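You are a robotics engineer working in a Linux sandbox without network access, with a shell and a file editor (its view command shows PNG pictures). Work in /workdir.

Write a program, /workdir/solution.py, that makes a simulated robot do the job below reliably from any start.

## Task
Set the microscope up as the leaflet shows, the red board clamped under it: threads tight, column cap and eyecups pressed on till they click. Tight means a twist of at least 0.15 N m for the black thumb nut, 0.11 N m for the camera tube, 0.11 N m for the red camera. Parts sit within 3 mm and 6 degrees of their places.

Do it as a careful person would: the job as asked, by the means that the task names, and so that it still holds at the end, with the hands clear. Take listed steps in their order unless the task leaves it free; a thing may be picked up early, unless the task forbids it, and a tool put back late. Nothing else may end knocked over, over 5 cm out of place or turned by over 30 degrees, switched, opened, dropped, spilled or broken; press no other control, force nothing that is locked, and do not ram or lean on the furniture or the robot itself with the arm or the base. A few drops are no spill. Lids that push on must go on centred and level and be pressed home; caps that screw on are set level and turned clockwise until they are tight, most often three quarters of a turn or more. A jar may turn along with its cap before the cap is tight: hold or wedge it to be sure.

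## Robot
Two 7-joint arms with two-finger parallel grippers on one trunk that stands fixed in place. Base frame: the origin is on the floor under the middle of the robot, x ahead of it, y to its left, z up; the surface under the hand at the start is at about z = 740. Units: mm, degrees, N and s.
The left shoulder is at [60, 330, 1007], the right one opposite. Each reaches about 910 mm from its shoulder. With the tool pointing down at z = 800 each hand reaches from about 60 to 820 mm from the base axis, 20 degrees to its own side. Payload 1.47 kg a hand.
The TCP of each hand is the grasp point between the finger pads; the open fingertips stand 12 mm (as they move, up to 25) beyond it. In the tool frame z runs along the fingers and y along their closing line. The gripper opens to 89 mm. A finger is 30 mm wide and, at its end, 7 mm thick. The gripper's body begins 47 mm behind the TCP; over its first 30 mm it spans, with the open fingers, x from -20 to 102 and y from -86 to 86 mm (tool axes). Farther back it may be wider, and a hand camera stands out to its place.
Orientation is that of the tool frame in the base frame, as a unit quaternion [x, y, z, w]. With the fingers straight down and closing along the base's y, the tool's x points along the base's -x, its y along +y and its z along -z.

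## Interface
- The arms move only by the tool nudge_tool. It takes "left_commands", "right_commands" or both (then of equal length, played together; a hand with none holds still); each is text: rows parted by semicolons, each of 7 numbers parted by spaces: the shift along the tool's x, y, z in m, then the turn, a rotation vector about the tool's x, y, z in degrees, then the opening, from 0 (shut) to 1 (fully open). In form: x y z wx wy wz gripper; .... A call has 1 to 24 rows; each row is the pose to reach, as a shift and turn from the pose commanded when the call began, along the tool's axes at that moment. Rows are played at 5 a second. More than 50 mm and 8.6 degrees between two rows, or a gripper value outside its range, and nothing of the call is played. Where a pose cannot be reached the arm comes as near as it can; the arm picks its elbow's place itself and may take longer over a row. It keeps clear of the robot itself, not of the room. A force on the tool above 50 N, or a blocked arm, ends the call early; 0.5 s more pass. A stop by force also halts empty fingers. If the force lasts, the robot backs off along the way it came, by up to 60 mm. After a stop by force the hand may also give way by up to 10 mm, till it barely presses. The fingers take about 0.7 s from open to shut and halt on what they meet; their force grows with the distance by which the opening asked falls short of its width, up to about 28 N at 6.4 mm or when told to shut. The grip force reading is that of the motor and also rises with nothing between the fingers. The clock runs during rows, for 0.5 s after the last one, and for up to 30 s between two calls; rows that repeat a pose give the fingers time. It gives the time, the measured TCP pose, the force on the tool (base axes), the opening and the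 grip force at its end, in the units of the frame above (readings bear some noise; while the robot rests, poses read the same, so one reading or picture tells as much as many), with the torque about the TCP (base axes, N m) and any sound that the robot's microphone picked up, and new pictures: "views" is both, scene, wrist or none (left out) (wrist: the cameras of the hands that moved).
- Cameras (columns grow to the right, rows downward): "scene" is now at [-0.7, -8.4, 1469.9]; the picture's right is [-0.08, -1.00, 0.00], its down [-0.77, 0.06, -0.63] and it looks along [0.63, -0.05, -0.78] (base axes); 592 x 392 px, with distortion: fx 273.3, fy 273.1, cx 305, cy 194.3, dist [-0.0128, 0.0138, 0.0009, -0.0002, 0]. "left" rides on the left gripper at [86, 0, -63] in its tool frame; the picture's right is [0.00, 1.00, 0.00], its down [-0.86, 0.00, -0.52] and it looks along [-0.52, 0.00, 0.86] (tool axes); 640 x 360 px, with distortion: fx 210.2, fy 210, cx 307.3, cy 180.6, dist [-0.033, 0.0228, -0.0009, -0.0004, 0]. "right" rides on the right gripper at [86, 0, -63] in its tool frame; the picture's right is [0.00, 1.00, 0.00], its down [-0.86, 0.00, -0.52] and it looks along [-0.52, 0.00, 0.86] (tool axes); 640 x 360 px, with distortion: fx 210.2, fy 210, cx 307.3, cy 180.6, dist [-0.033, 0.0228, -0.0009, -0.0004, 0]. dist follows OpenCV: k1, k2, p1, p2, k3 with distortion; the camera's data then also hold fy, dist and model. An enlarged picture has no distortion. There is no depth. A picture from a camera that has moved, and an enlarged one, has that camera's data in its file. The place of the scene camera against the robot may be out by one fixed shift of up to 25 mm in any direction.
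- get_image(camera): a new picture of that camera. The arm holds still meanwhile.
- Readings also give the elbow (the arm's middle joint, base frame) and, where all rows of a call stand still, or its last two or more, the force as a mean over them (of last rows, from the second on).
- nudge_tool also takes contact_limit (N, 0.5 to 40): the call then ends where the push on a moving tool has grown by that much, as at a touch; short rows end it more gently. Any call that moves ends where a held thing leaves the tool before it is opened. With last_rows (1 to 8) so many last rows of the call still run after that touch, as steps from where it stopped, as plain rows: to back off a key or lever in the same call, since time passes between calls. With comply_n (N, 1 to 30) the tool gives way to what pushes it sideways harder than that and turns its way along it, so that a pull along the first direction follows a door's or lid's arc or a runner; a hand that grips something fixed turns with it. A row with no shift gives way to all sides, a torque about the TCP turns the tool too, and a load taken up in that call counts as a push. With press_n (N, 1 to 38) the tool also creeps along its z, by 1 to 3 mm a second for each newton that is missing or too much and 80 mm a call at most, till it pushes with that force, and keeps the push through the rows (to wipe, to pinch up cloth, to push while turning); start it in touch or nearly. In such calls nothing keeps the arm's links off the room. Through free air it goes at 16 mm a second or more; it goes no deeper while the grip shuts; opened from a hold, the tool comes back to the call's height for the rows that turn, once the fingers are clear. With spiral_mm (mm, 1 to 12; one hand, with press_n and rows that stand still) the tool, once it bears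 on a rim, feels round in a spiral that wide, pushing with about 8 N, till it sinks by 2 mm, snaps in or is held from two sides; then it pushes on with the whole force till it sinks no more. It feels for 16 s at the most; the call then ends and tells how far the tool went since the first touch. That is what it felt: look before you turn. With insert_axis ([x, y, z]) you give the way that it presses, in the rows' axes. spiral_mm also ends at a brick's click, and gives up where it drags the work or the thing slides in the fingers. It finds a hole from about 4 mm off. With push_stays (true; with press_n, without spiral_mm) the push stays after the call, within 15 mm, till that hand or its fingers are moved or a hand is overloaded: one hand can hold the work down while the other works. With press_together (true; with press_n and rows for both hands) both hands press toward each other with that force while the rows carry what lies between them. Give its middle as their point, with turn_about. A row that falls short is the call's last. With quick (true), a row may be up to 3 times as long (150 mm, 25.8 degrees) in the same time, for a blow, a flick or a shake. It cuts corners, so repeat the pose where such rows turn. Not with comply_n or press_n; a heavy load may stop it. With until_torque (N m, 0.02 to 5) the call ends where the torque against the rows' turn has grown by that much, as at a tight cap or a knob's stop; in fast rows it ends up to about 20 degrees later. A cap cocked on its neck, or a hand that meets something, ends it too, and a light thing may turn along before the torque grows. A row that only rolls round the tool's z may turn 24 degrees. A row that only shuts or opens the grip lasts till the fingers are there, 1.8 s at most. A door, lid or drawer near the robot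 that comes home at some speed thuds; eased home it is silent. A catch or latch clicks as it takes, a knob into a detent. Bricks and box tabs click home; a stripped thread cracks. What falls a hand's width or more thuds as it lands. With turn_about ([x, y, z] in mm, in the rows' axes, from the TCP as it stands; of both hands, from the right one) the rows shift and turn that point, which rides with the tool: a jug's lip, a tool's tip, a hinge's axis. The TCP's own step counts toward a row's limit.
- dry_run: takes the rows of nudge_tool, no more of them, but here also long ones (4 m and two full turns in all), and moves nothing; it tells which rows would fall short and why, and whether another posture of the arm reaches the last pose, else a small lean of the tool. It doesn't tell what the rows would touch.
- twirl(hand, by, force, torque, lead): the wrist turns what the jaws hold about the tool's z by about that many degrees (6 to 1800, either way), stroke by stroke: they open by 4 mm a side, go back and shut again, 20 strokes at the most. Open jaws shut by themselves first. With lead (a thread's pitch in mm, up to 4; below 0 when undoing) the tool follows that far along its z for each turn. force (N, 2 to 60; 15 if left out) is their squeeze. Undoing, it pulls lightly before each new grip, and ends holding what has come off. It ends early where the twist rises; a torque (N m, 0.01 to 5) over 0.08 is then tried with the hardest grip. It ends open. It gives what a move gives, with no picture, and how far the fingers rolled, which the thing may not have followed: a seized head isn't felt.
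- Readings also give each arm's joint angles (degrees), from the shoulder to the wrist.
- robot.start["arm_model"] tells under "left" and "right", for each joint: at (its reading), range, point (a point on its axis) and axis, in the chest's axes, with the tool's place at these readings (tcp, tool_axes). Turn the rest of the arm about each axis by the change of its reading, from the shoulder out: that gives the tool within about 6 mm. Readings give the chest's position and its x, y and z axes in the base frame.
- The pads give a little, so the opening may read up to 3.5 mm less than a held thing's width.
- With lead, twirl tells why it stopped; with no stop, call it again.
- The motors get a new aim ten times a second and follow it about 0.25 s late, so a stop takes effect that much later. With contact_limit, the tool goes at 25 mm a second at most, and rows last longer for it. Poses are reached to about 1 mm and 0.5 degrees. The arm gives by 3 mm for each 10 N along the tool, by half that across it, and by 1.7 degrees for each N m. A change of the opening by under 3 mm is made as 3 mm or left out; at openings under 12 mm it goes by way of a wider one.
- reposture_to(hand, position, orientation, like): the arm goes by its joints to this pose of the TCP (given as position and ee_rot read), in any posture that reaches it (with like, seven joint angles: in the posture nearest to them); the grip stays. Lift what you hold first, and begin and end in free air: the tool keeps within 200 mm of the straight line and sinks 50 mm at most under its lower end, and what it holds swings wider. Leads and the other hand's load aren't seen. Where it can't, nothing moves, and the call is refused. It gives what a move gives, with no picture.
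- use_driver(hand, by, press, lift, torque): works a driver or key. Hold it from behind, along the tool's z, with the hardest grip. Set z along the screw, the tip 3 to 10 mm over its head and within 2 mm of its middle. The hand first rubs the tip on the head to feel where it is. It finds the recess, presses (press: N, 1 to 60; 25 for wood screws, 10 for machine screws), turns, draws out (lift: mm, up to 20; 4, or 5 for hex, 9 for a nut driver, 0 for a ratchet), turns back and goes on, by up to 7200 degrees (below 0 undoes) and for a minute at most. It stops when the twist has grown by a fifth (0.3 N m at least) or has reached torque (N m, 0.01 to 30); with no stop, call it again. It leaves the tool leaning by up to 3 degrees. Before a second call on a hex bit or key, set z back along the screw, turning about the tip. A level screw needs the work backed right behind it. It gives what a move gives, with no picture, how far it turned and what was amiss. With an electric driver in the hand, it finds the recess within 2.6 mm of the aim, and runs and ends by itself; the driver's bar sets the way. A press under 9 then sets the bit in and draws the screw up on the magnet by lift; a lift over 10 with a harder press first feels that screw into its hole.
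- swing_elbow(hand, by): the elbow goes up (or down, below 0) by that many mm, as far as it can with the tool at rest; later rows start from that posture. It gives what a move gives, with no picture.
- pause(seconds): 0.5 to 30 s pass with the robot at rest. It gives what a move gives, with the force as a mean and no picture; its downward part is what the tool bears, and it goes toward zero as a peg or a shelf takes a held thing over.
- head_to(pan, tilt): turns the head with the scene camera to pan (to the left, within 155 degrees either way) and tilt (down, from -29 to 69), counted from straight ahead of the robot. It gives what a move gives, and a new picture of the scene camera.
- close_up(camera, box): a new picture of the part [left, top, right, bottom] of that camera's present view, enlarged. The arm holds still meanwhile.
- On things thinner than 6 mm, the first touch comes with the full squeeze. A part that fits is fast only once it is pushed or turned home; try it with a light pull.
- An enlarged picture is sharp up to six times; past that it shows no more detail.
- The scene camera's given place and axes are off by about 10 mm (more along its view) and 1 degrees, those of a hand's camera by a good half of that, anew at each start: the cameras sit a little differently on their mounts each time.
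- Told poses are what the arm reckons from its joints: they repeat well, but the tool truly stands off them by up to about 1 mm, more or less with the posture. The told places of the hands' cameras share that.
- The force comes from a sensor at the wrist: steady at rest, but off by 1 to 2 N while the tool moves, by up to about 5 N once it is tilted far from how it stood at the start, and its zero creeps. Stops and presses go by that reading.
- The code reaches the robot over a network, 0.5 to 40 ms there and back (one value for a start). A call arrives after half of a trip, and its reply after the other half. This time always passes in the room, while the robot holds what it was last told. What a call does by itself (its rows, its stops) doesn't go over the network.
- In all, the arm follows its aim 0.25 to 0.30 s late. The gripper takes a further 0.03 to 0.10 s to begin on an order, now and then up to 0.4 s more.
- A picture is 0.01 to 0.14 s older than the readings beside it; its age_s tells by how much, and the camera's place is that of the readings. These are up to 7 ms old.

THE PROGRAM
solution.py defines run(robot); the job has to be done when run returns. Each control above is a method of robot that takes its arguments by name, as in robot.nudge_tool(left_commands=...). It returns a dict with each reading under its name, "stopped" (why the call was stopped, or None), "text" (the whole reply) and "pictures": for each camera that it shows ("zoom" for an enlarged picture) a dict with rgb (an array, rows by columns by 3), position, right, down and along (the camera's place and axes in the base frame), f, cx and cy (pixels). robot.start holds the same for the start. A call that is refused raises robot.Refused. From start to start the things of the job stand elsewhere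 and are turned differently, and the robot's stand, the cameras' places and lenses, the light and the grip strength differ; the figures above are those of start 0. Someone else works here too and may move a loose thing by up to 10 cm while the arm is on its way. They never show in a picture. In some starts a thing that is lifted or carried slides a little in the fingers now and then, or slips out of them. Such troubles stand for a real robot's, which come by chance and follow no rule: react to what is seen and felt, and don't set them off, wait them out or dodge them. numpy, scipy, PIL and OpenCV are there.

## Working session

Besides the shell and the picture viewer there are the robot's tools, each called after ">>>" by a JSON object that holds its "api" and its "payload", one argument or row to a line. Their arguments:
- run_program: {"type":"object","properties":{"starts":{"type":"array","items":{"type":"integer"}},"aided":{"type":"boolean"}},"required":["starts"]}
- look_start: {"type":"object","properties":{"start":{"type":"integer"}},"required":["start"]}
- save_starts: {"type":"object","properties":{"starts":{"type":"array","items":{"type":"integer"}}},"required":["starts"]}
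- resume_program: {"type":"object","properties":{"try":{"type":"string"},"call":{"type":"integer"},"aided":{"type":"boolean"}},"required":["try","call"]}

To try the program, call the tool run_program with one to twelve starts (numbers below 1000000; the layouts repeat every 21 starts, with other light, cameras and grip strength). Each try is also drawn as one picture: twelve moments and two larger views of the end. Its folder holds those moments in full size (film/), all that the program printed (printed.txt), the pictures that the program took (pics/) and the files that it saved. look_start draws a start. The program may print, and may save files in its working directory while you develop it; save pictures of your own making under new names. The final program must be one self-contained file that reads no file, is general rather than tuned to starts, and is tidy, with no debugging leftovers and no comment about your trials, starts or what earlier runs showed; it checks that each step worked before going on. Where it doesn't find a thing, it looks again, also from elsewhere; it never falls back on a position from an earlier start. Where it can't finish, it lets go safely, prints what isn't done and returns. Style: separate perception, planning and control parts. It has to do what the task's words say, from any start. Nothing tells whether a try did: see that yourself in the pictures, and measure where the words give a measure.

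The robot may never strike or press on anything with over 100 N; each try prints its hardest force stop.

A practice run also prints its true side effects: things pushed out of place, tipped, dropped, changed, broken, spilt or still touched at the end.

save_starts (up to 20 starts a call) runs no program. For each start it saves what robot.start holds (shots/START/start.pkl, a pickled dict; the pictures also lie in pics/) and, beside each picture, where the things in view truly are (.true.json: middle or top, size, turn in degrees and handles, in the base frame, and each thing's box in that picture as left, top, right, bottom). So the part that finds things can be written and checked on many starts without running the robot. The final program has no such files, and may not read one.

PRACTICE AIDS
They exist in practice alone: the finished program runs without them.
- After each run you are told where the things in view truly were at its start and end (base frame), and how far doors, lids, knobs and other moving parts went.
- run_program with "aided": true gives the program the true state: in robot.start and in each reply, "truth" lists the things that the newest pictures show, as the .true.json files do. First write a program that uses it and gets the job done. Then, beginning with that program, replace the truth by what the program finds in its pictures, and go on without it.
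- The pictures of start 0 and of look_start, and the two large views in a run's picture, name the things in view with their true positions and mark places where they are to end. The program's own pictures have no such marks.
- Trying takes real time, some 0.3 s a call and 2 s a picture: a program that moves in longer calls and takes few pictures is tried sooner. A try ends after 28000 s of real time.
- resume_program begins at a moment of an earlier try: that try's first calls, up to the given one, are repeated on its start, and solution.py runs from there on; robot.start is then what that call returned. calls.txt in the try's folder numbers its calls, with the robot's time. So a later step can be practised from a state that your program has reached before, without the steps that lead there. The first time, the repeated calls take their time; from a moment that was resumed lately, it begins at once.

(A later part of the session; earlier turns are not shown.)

```bash
cd /workdir; wc -l src/*; cat src/10_geometry.py src/20_parts.py
```

```text
   289 src/10_geometry.py
   203 src/20_parts.py
   232 src/30_views.py
   363 src/40_search.py
   149 src/45_scene.py
   652 src/50_plan.py
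   227 src/60_control.py
   314 src/70_job.py
  2429 total
from contextlib import suppress
from copy import copy
from dataclasses import dataclass, field, replace
from functools import cached_property, lru_cache
from itertools import islice, product

import cv2
import numpy as np
from scipy.spatial import ConvexHull, cKDTree
from scipy.spatial.transform import Rotation

# =====================================================================================
# Geometry
# =====================================================================================

X, Y, Z = np.eye(3)


def unit(v):
    v = np.asarray(v, float)
    return v / np.maximum(np.linalg.norm(v, axis=-1, keepdims=True), 1e-9)


def pose(position=(0, 0, 0), rotation=None):
    matrix = np.eye(4)
    matrix[:3, 3] = position
    if rotation is not None:
        matrix[:3, :3] = rotation
    return matrix


def shift(x=0.0, y=0.0, z=0.0):
    return pose((x, y, z))


def turn(axis, degrees):
    return pose(rotation=Rotation.from_rotvec(unit(axis) * degrees, degrees=True).as_matrix())


def inverse(frame):
    return pose(-frame[:3, :3].T @ frame[:3, 3], frame[:3, :3].T)


def carry(frame, points):
    """The points, given in the frame, in the axes that the frame is given in."""
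    return np.asarray(points, float) @ frame[:3, :3].T + frame[:3, 3]


def twist_of(frame):
    """Shift (mm) and rotation vector (degrees) of a frame."""
    return np.r_[frame[:3, 3], Rotation.from_matrix(frame[:3, :3]).as_rotvec(degrees=True)]


def frame_of(twist):
    return pose(twist[:3], Rotation.from_rotvec(twist[3:], degrees=True).as_matrix())


def gap(first, second):
    """Distance and angle between two frames."""
    twist = twist_of(inverse(first) @ second)
    return np.linalg.norm(twist[:3]), np.linalg.norm(twist[3:])


def angle_between(a, b):
    return np.degrees(np.arccos(np.clip(unit(a) @ unit(b), -1, 1)))


def heading(vector):
    return np.degrees(np.arctan2(vector[1], vector[0]))


def moved(frame, offset):
    """The frame shifted along the base's axes."""
    return pose(offset) @ frame


def level_with(frame, model):
    """The frame shifted along the model's z to the model's height."""
    return moved(frame, model[:3, 2] * ((model - frame)[:3, 3] @ model[:3, 2]))


def blend(first, second, share):
    return first @ frame_of(twist_of(inverse(first) @ second) * share)


def aligned(frame, direction):
    """The frame turned the shortest way so that its z points along the direction."""
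    axis = np.cross(frame[:3, 2], direction) + 1e-6 * frame[:3, 1]
    swing = turn(axis, angle_between(frame[:3, 2], direction))
    return pose(frame[:3, 3], swing[:3, :3] @ frame[:3, :3])


def inside(outline, points):
    """How far each point lies inside the convex outline, seen from above."""
    sides = ConvexHull(outline[:, :2]).equations
    return -(points[..., :2] @ sides[:, :2].T + sides[:, 2]).max(axis=-1)


@dataclass
class Solid:
    """A prism along its z whose section is a rectangle with round corners."""
    paint: str
    half: tuple
    low: float
    high: float
    corner: float = 0.0
    fillet: float = 0.0
    bore: float = 0.0
    flare: float = 0.0
    frame: np.ndarray = field(default_factory=pose)
    round_bore: bool = False
    crisp: bool = True

    def outline(self, half, corner, spacing):
        """Points and outward normals all round a section."""
        points, normals = [], []
        for quarter in range(4):
            out, side = turn(Z, 90 * quarter)[:3, :2].T
            reach, width = half[quarter % 2], half[1 - quarter % 2] - corner
            count = int(round(2 * width / spacing))
            for along in (np.arange(count) + 0.5) / max(count, 1) * 2 - 1:
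                points.append(out * reach + side * width * along)
                normals.append(out)
            count = int(round(corner * np.pi / 2 / spacing))
            for angle in (np.arange(count) + 0.5) / max(count, 1) * np.pi / 2:
                normals.append(out * np.cos(angle) + side * np.sin(angle))
                points.append(out * (reach - corner) + side * width + corner * normals[-1])
        return np.reshape(points, (-1, 3)), np.reshape(normals, (-1, 3))

    def edges(self, spacing):
        """Rows of point, normals of the two faces that meet there, radius, and whether it is a dark outer edge."""
        dark = self.paint == 'dark'
        rows = []
        for level, up, grown in ((self.low, -1, 0.0), (self.high, 1, self.flare)):
            half = np.add(self.half, grown)
            for point, out in zip(*self.outline(half, max(self.corner + grown, 0), spacing)):
                inset = point + Z * level - self.fillet * (out + up * Z)
                rows.append([*inset, *out, *(up * Z), self.fillet, dark])
            if self.bore:
                bore = self.bore + grown
                for point, out in zip(*self.outline((bore, bore), bore * self.round_bore, spacing)):
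                    rows.append([*(point + Z * level), *-out, *(up * Z), 0.0, False])
        count = int(round((self.high - self.low - 2 * self.fillet) / spacing))
        for sx, sy, step in product((1, -1), (1, -1), range(count)):
            share = (step + 0.5) / count
            level = self.low + self.fillet + share * (self.high - self.low - 2 * self.fillet)
            x, y = np.subtract(self.half, self.corner) * (sx, sy)
            rows.append([x, y, level, *(sx * X), *(sy * Y), self.corner + self.flare * share, dark])
        return self.placed(np.reshape(rows, (-1, 11)), 2)

    def skin(self, spacing):
        """Rows of point and outward normal, spread evenly over the surface."""
        rows = []
        count = int(round((self.high - self.low) / spacing))
        for share in (np.arange(count) + 0.5) / max(count, 1):
            level, grown = Z * (self.low + share * (self.high - self.low)), self.flare * share
            points, out = self.outline(np.add(self.half, grown), max(self.corner + grown, 0), spacing)
            rows.append(np.c_[points + level, out])
            if self.bore:
                bore = self.bore + grown
                points, out = self.outline((bore, bore), bore * self.round_bore, spacing)
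                rows.append(np.c_[points + level, -out])
        for level, up, grown in ((self.low, -1, 0.0), (self.high, 1, self.flare)):
            counts = [max(1, int(round(2 * (h + grown) / spacing))) for h in self.half]
            axes = [((np.arange(n) + 0.5) / n * 2 - 1) * (h + grown) for n, h in zip(counts, self.half)]
            rows.append([[x, y, level, 0, 0, up] for x, y in product(*axes)])
        return self.placed(np.vstack(rows), 1)

    def corners(self):
        """Points whose convex hull is that of the solid."""
        ways = unit([(np.cos(angle), np.sin(angle), 0) for angle in np.radians(np.arange(7.5, 360, 15))])
        middles = np.sign(ways) * (*np.subtract(self.half, self.corner), 0)
        if not self.corner:
            ways = np.sign(ways)
        rims = [middles + ways * (self.corner + grown) + Z * level
                for level, grown in ((self.low, 0), (self.high, self.flare))]
        return carry(self.frame, np.unique(np.vstack(rims), axis=0))

    def placed(self, rows, directions):
        rows[:, :3] = carry(self.frame, rows[:, :3])
        for k in range(3, 3 + 3 * directions, 3):
            rows[:, k:k + 3] = rows[:, k:k + 3] @ self.frame[:3, :3].T
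        return rows


def block(paint, length, width, low, high, x=0.0, y=0.0, frame=None, **more):
    frame = shift(x, y) if frame is None else frame
    return Solid(paint, (length / 2, width / 2), low, high, frame=frame, **more)


def drum(paint, diameter, low, high, **more):
    return block(paint, diameter, diameter, low, high, corner=diameter / 2, round_bore=True, **more)


class Shape:
    """A union of solids, with its distance field, its edges and its surface."""

    def __init__(self, solids, spacing=3.0):
        self.solids, self.spacing = solids, spacing
        into = np.array([inverse(s.frame @ shift(z=(s.low + s.high) / 2)) for s in solids], np.float32)
        self.axes, self.origins = into[:, :3, :3].transpose(1, 0, 2), into[:, :3, 3].T
        self.sizes = np.array([(*s.half, (s.high - s.low) / 2, s.corner, s.fillet, s.bore, s.flare, s.round_bore)
                               for s in solids], np.float32).T

    def distance(self, points):
        """Signed distance of each point from the surface."""
        points = np.asarray(points, np.float32)
        x, y, z = (points @ self.axes[k].T + self.origins[k] for k in range(3))
        half_x, half_y, half_z, corner, fillet, bore, flare, round_bore = self.sizes
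        grown = flare * np.clip(z / (2 * half_z) + 0.5, 0, 1)
        x, y = np.abs(x), np.abs(y)
        wall = self.beyond(x - half_x + corner, y - half_y + corner) - corner - grown
        outer = self.beyond(wall + fillet, np.abs(z) - half_z + fillet) - fillet
        hole = bore + grown - np.where(round_bore, np.sqrt(x * x + y * y), np.maximum(x, y))
        return np.where(bore > 0, np.maximum(outer, hole), outer).min(axis=-1)

    @staticmethod
    def beyond(a, b):
        return np.sqrt(np.maximum(a, 0) ** 2 + np.maximum(b, 0) ** 2) + np.minimum(np.maximum(a, b), 0)

    @cached_property
    def edges(self):
        return np.vstack([s.edges(self.spacing) for s in self.solids if s.crisp])

    @cached_property
    def skin(self):
        """Points, normals and paints of the outer surface."""
        rows = [s.skin(self.spacing) for s in self.solids]
        paints = np.repeat([s.paint for s in self.solids], [len(r) for r in rows])
        points, normals = np.hsplit(np.vstack(rows), 2)
        outer = (self.distance(points + 0.4 * normals) > 0.2) & (self.distance(points) < 1.0)
        return points[outer], normals[outer], paints[outer]

    @cached_property
    def centre(self):
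        return (self.skin[0].min(axis=0) + self.skin[0].max(axis=0)) / 2

    @cached_property
    def radius(self):
        return np.linalg.norm(self.skin[0] - self.centre, axis=1).max() + self.spacing / 2

    @cached_property
    def hull(self):
        points = np.vstack([solid.corners() for solid in self.solids])
        return points[ConvexHull(points).vertices]

    def stable_ups(self):
        """The directions, in its own frame, that point up when it lies on a face of its hull."""
        grid = np.random.default_rng(0).uniform(self.hull.min(axis=0), self.hull.max(axis=0), (20000, 3))
        middle = grid[self.distance(grid) < 0].mean(axis=0)
        hull = ConvexHull(self.hull, qhull_options='QJ')
        for corners, out in zip(self.hull[hull.simplices], hull.equations[:, :3]):
            spans = np.cross(corners - middle, np.roll(corners, 1, axis=0) - middle) @ out
            if spans.min() * spans.max() >= 0 and abs(spans.sum()) > 20:
                yield -out

    def hides(self, points, eye):
        """Which of the points the shape hides from the eye, all in its own frame."""
        rays = unit(eye - points)
        nearest = np.einsum('ij,ij->i', self.centre - points, rays)
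        miss = np.linalg.norm(points + rays * nearest[:, None] - self.centre, axis=1)
        end = np.minimum(nearest + self.radius, np.linalg.norm(eye - points, axis=1))
        way = np.maximum(nearest - self.radius, 0.5)
        hidden = np.zeros(len(points), bool)
        going = np.flatnonzero((miss < self.radius) & (way < end))
        while len(going):
            room = self.distance(points[going] + rays[going] * way[going, None])
            hidden[going] = room < 0
            way[going] += np.maximum(room, 0.8 + 0.06 * way[going].clip(max=30))
            going = going[(room >= 0) & (way[going] < end[going])]
        return hidden


@dataclass(eq=False)
class Body:
    """A shape at a place."""
    shape: Shape
    frame: np.ndarray

    @property
    def centre(self):
        return carry(self.frame, self.shape.centre)

    def distance(self, points):
        return self.shape.distance(carry(inverse(self.frame), points))

    def hides(self, points, eye):
        into = inverse(self.frame)
        return self.shape.hides(carry(into, points), carry(into, eye))
# =====================================================================================
# The things: shapes in mm, each with its origin under its axis and x toward the column
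# =====================================================================================

TABLE = 740.0
TOPS = TABLE + np.array([0, 6, 13, 20])
SIDES = (1, -1)
CORNERS = list(product(SIDES, SIDES))

DECK, COLUMN_X, COLUMN_TOP, SOCKET_Y, STUD_Y = 20.0, 97.0, 216.0, 96.0, 44.0
PORT = shift(17.4, 0, 62)
MOUTHS = [shift(-46.7, 31 * side, 81.7) @ turn(Y, -30) for side in SIDES]

BASE = Shape([
    block('pale', 190, 240, 3.5, DECK, x=35, corner=16),
    block('pale', 48, 48, DECK, 27, x=COLUMN_X),
    block('pale', 42, 42, 27, 30, x=COLUMN_X),
    block('metal', 26, 26, 30, COLUMN_TOP, x=COLUMN_X, fillet=1),
    *(solid for a, b in CORNERS for solid in (
        block('dark', 3, 16, DECK, 24.7, x=29 * a, y=56.5 * b),
        block('dark', 16, 3, DECK, 24.7, x=18.5 * a, y=67 * b),
        block('dark', 3.4, 25, DECK, 35.7, x=14.7 * b, y=SOCKET_Y * a),
        block('dark', 25, 3.4, DECK, 35.7, y=SOCKET_Y * a + 14.7 * b)))], spacing=4)
HOLDER = Shape([
    block('blue', 52, 128, 0, 14, fillet=0.8),
    *(drum('metal', 6, 14, 35, y=STUD_Y * a, fillet=1) for a in SIDES),
    *(block('blue', 2, 9, 14, 20.3, x=9.5 * a, y=56 * b) for a, b in CORNERS)])
BOARD = Shape([
    block('red', 34, 62, 0, 1.8, corner=3),
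    block('dark', 14, 14, 1.8, 3.2, y=13),
    block('metal', 22, 22, 1.8, 4, y=-9, corner=1.5)], spacing=2)
CLAMP = Shape([
    block('metal', 16, 34, 0, 8, fillet=0.8, bore=4, round_bore=True),
    drum('dark', 8, 1, 7, crisp=False)], spacing=2)
NUT = Shape([drum('dark', 17, 0, 3.8, bore=3.2), drum('dark', 24, 3.8, 13, bore=3.2, fillet=0.8)], spacing=2)
SLEEVE = Shape([block('dark', 38, 38, 0, 110, bore=15.3, fillet=0.4), block('dark', 33, 33, 2.2, 107.8, bore=13.5)])
ARM = Shape([
    block('pale', 52, 52, 0, 60, bore=15.2, fillet=0.6),
    block('pale', 38, 40.5, 9, 31, x=-45, fillet=0.6),
    drum('dark', 74, 12.4, 31, x=-COLUMN_X, bore=27.4, fillet=0.6),
    *(drum('dark', 34, 26.7, 40.6, frame=shift(-41, 0, 16.4) @ turn(X, 90 * a), fillet=1.2) for a in SIDES),
    *(block('pale', 11, 3.8, 31, 39, x=-54.6, y=9.2 * a) for a in SIDES)])
CAP = Shape([block('dark', 34, 34, 0, 14), block('dark', 34, 34, 14, 16, flare=-2)], spacing=2)
ZOOM = Shape([
    drum('dark', 47.5, 0, 9.4, fillet=0.8),
    drum('pale', 54, 9.4, 49, fillet=3),
    drum('pale', 65.5, 49, 54, fillet=0.8),
    drum('dark', 56.4, 54, 86),
    block('pale', 46, 46, 86, 107.5, bore=18.8, fillet=0.3),
    block('red', 16, 9.4, 49, 53, x=38, fillet=0.5)])
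HEAD = Shape([
    block('pale', 34, 34, 0, 19, fillet=1),
    block('pale', 61, 54, 19, 58, x=9, corner=6, fillet=6),
    block('pale', 31, 98, 22, 37, x=-27.3, corner=7, fillet=7),
    drum('dark', 30, -4, 0, frame=PORT),
    drum('metal', 20, 0, 7, frame=PORT, fillet=1.2),
    *(drum('dark', 30, -24.4, 0, frame=mouth, bore=12.5) for mouth in MOUTHS),
    *(drum('pale', 34.4, -44.4, -24.4, frame=mouth, fillet=1) for mouth in MOUTHS)])
EYEPIECE = Shape([
    drum('metal', 23, 0, 20, fillet=1.2),
    drum('dark', 30, 20, 24.4),
    drum('pale', 30, 24.4, 26.4),
    drum('dark', 30, 26.4, 42, fillet=0.5),
    drum('dark', 24, 42, 47.8, fillet=1.4),
    drum('glass', 17, 47.8, 48)], spacing=2)
EYECUP = Shape([drum('dark', 31, 0, 14, flare=2.5, bore=13)], spacing=2)
TUBE = Shape([drum('dark', 29, 0, 35, fillet=0.6), drum('metal', 20, 35, 41.5, fillet=1.2)], spacing=2)
CAMERA = Shape([drum('metal', 30, 0, 7.3), block('red', 46, 46, 7.3, 43, corner=3, fillet=3)])
LAMP = Shape([
    block('metal', 24, 24, 0, 38, corner=0.5),
    drum('dark', 6.6, 38, 75),
    drum('dark', 6.6, 0, 20, frame=shift(z=75) @ turn(Y, 45), crisp=False),
    drum('dark', 18, -10, 10, frame=shift(25, 0, 80) @ turn(Y, 124), fillet=2)], spacing=2)

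TRAY = Shape([block('grey', 137, 290, 0, 6), *(drum('grey', 5, 6, 15, x=-34, y=y) for y in (63, 119))], spacing=4)
NEST = Shape([
    block('grey', 128, 108, 0, 6),
    block('dark', 36, 36, 6, 6.5, x=22, crisp=False),
    *(block('grey', 8.7, 35, 6, 23, frame=shift(22) @ turn(Z, side) @ shift(22)) for side in range(0, 360, 90))],
    spacing=4)
REST = Shape([block('grey', 190, 95, 0, 6), block('grey', 30, 77, 6, 19, x=-46)], spacing=4)
LEAFLET = Shape([
    block('print', 3, 414, 0, 315, frame=turn(Y, 19)),
    block('print', 120, 414, 0, 150, frame=turn(Y, 19) @ shift(61.5), crisp=False)], spacing=6)


@dataclass(eq=False)
class Kind:
    name: str
    shape: Shape
    symmetry: int = 1
    loose: bool = True
    perches: tuple = (3,)
    tilts: tuple = (0,)
    reversible: bool = False
    soft: bool = False

    ROUND = 24

    @property
    def turns(self):
        """The turns about z that leave it looking the same."""
        return [turn(Z, 360 * k / self.symmetry) for k in range(self.symmetry)]

    @cached_property
    def rests(self):
        """Its stable attitudes on a level top, upright first, as frames under its centre."""
        ups = [Z]
        for up in self.shape.stable_ups() if self.loose else ():
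            if min(angle_between(one, other) for one in self.alike(up) for other in ups) > 20:
                ups.append(up)
        tipped = [inverse(aligned(pose(), up)) for up in ups]
        lowest = [carry(tip, self.shape.hull)[:, 2].min() if self.loose else 0.0 for tip in tipped]
        middle = self.shape.skin[0].mean(axis=0)
        return [shift(*-carry(tip, middle)[:2], -low) @ tip for tip, low in zip(tipped, lowest)]

    @cached_property
    def ups(self):
        """All the directions, in its own frame, that point up in a stable attitude."""
        return np.array([up for rest in self.rests for up in self.alike(rest[2, :3])])

    def alike(self, direction):
        return [carry(spin, direction * (1, side, side)) for spin in self.turns for side in SIDES[:1 + self.reversible]]

    def levelled(self, frame):
        """The frame turned about the thing's middle into the nearest stable attitude."""
        up, middle = frame[:3, :3] @ self.ups[(self.ups @ frame[2, :3]).argmax()], pose(carry(frame, self.shape.centre))
        return middle @ inverse(aligned(pose(), up)) @ inverse(middle) @ frame

    def unrest(self, frame):
        """By how many degrees it is out of the nearest stable attitude."""
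        return gap(frame, self.levelled(frame))[1]

    def righted(self, frame):
        """The same place: with z up if the thing is the same upside down, and with y level if it is round."""
        if self.reversible and frame[2, 2] < 0:
            frame = frame @ pose(self.shape.centre) @ turn(X, 180) @ pose(-self.shape.centre)
        return frame @ turn(Z, heading(frame[2])) if self.symmetry == self.ROUND else frame

    def oddness(self, frame):
        """By how many degrees its tilt differs from the ways in which it mostly lies."""
        return np.abs(np.subtract(self.tilts, angle_between(frame[:3, 2], Z))).min()

    def nearest(self, frame, model):
        """The frame for the same place that is most like the model."""
        if self.reversible and frame[:3, 2] @ model[:3, 2] < 0:
            frame = frame @ pose(self.shape.centre) @ turn(X, 180) @ pose(-self.shape.centre)
        if self.symmetry == self.ROUND:
            return frame @ turn(Z, heading(model[:3, 0] @ frame[:3, :3]))
        return min((frame @ spin for spin in self.turns), key=lambda like: gap(like, model)[1])

    def apart(self, first, second):
        """Distance and angle between two of its places, whichever way it is turned."""
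        distance = np.linalg.norm(carry(first, self.shape.centre) - carry(second, self.shape.centre))
        if self.symmetry == self.ROUND:
            return distance, angle_between(first[:3, 2], second[:3, 2])
        return distance, min(gap(first @ spin, second)[1] for spin in self.turns)


class Thing(Body):
    def __init__(self, kind, frame):
        super().__init__(kind.shape, frame)
        self.kind = kind


KINDS = {kind.name: kind for kind in [
    Kind('base', BASE, loose=False),
    Kind('leaflet', LEAFLET, loose=False),
    Kind('tray', TRAY, loose=False),
    Kind('nest', NEST, loose=False),
    Kind('rest', REST, loose=False),
    Kind('holder', HOLDER, 2),
    Kind('board', BOARD, perches=(2, 13)),
    Kind('clamp', CLAMP, 2, perches=(2, 13), reversible=True),
    Kind('nut', NUT, Kind.ROUND),
    Kind('sleeve', SLEEVE, 4, reversible=True),
    Kind('arm', ARM),
    Kind('cap', CAP, 4),
    Kind('zoom', ZOOM),
    Kind('head', HEAD, tilts=(0, 34)),
    Kind('eyepiece', EYEPIECE, Kind.ROUND),
    Kind('eyecup', EYECUP, Kind.ROUND, soft=True),
    Kind('tube', TUBE, Kind.ROUND, tilts=(0, 90)),
    Kind('camera', CAMERA, 4),
    Kind('lamp', LAMP)]}

HAND_CAMERA = shift(86.17, 0, -62.26) @ turn(Y, -31.13) @ turn(Z, 90)
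WIDEST = 88.8


def fingertip(width):
    """How far the fingertips stand beyond the TCP at this opening."""
    return np.sqrt(55 ** 2 - (width / 2 - 8.93) ** 2) - 29.74


def finger_solids(width):
    solids = []
    for side in SIDES:
        pad = shift(0, side * width / 2, fingertip(width)) @ turn(X, -90 * side)
        solids += [block('dark', 29.3, 38, 0, 1.95, frame=pad @ shift(y=20.1 * side), corner=3),
                   block('dark', 32, 40, 1.95, 6.9, frame=pad @ shift(y=20 * side), corner=3.9),
                   block('dark', 17.9, 36, 6.9, 11.7, frame=pad @ shift(y=25.4 * side), corner=4)]
    return solids
```

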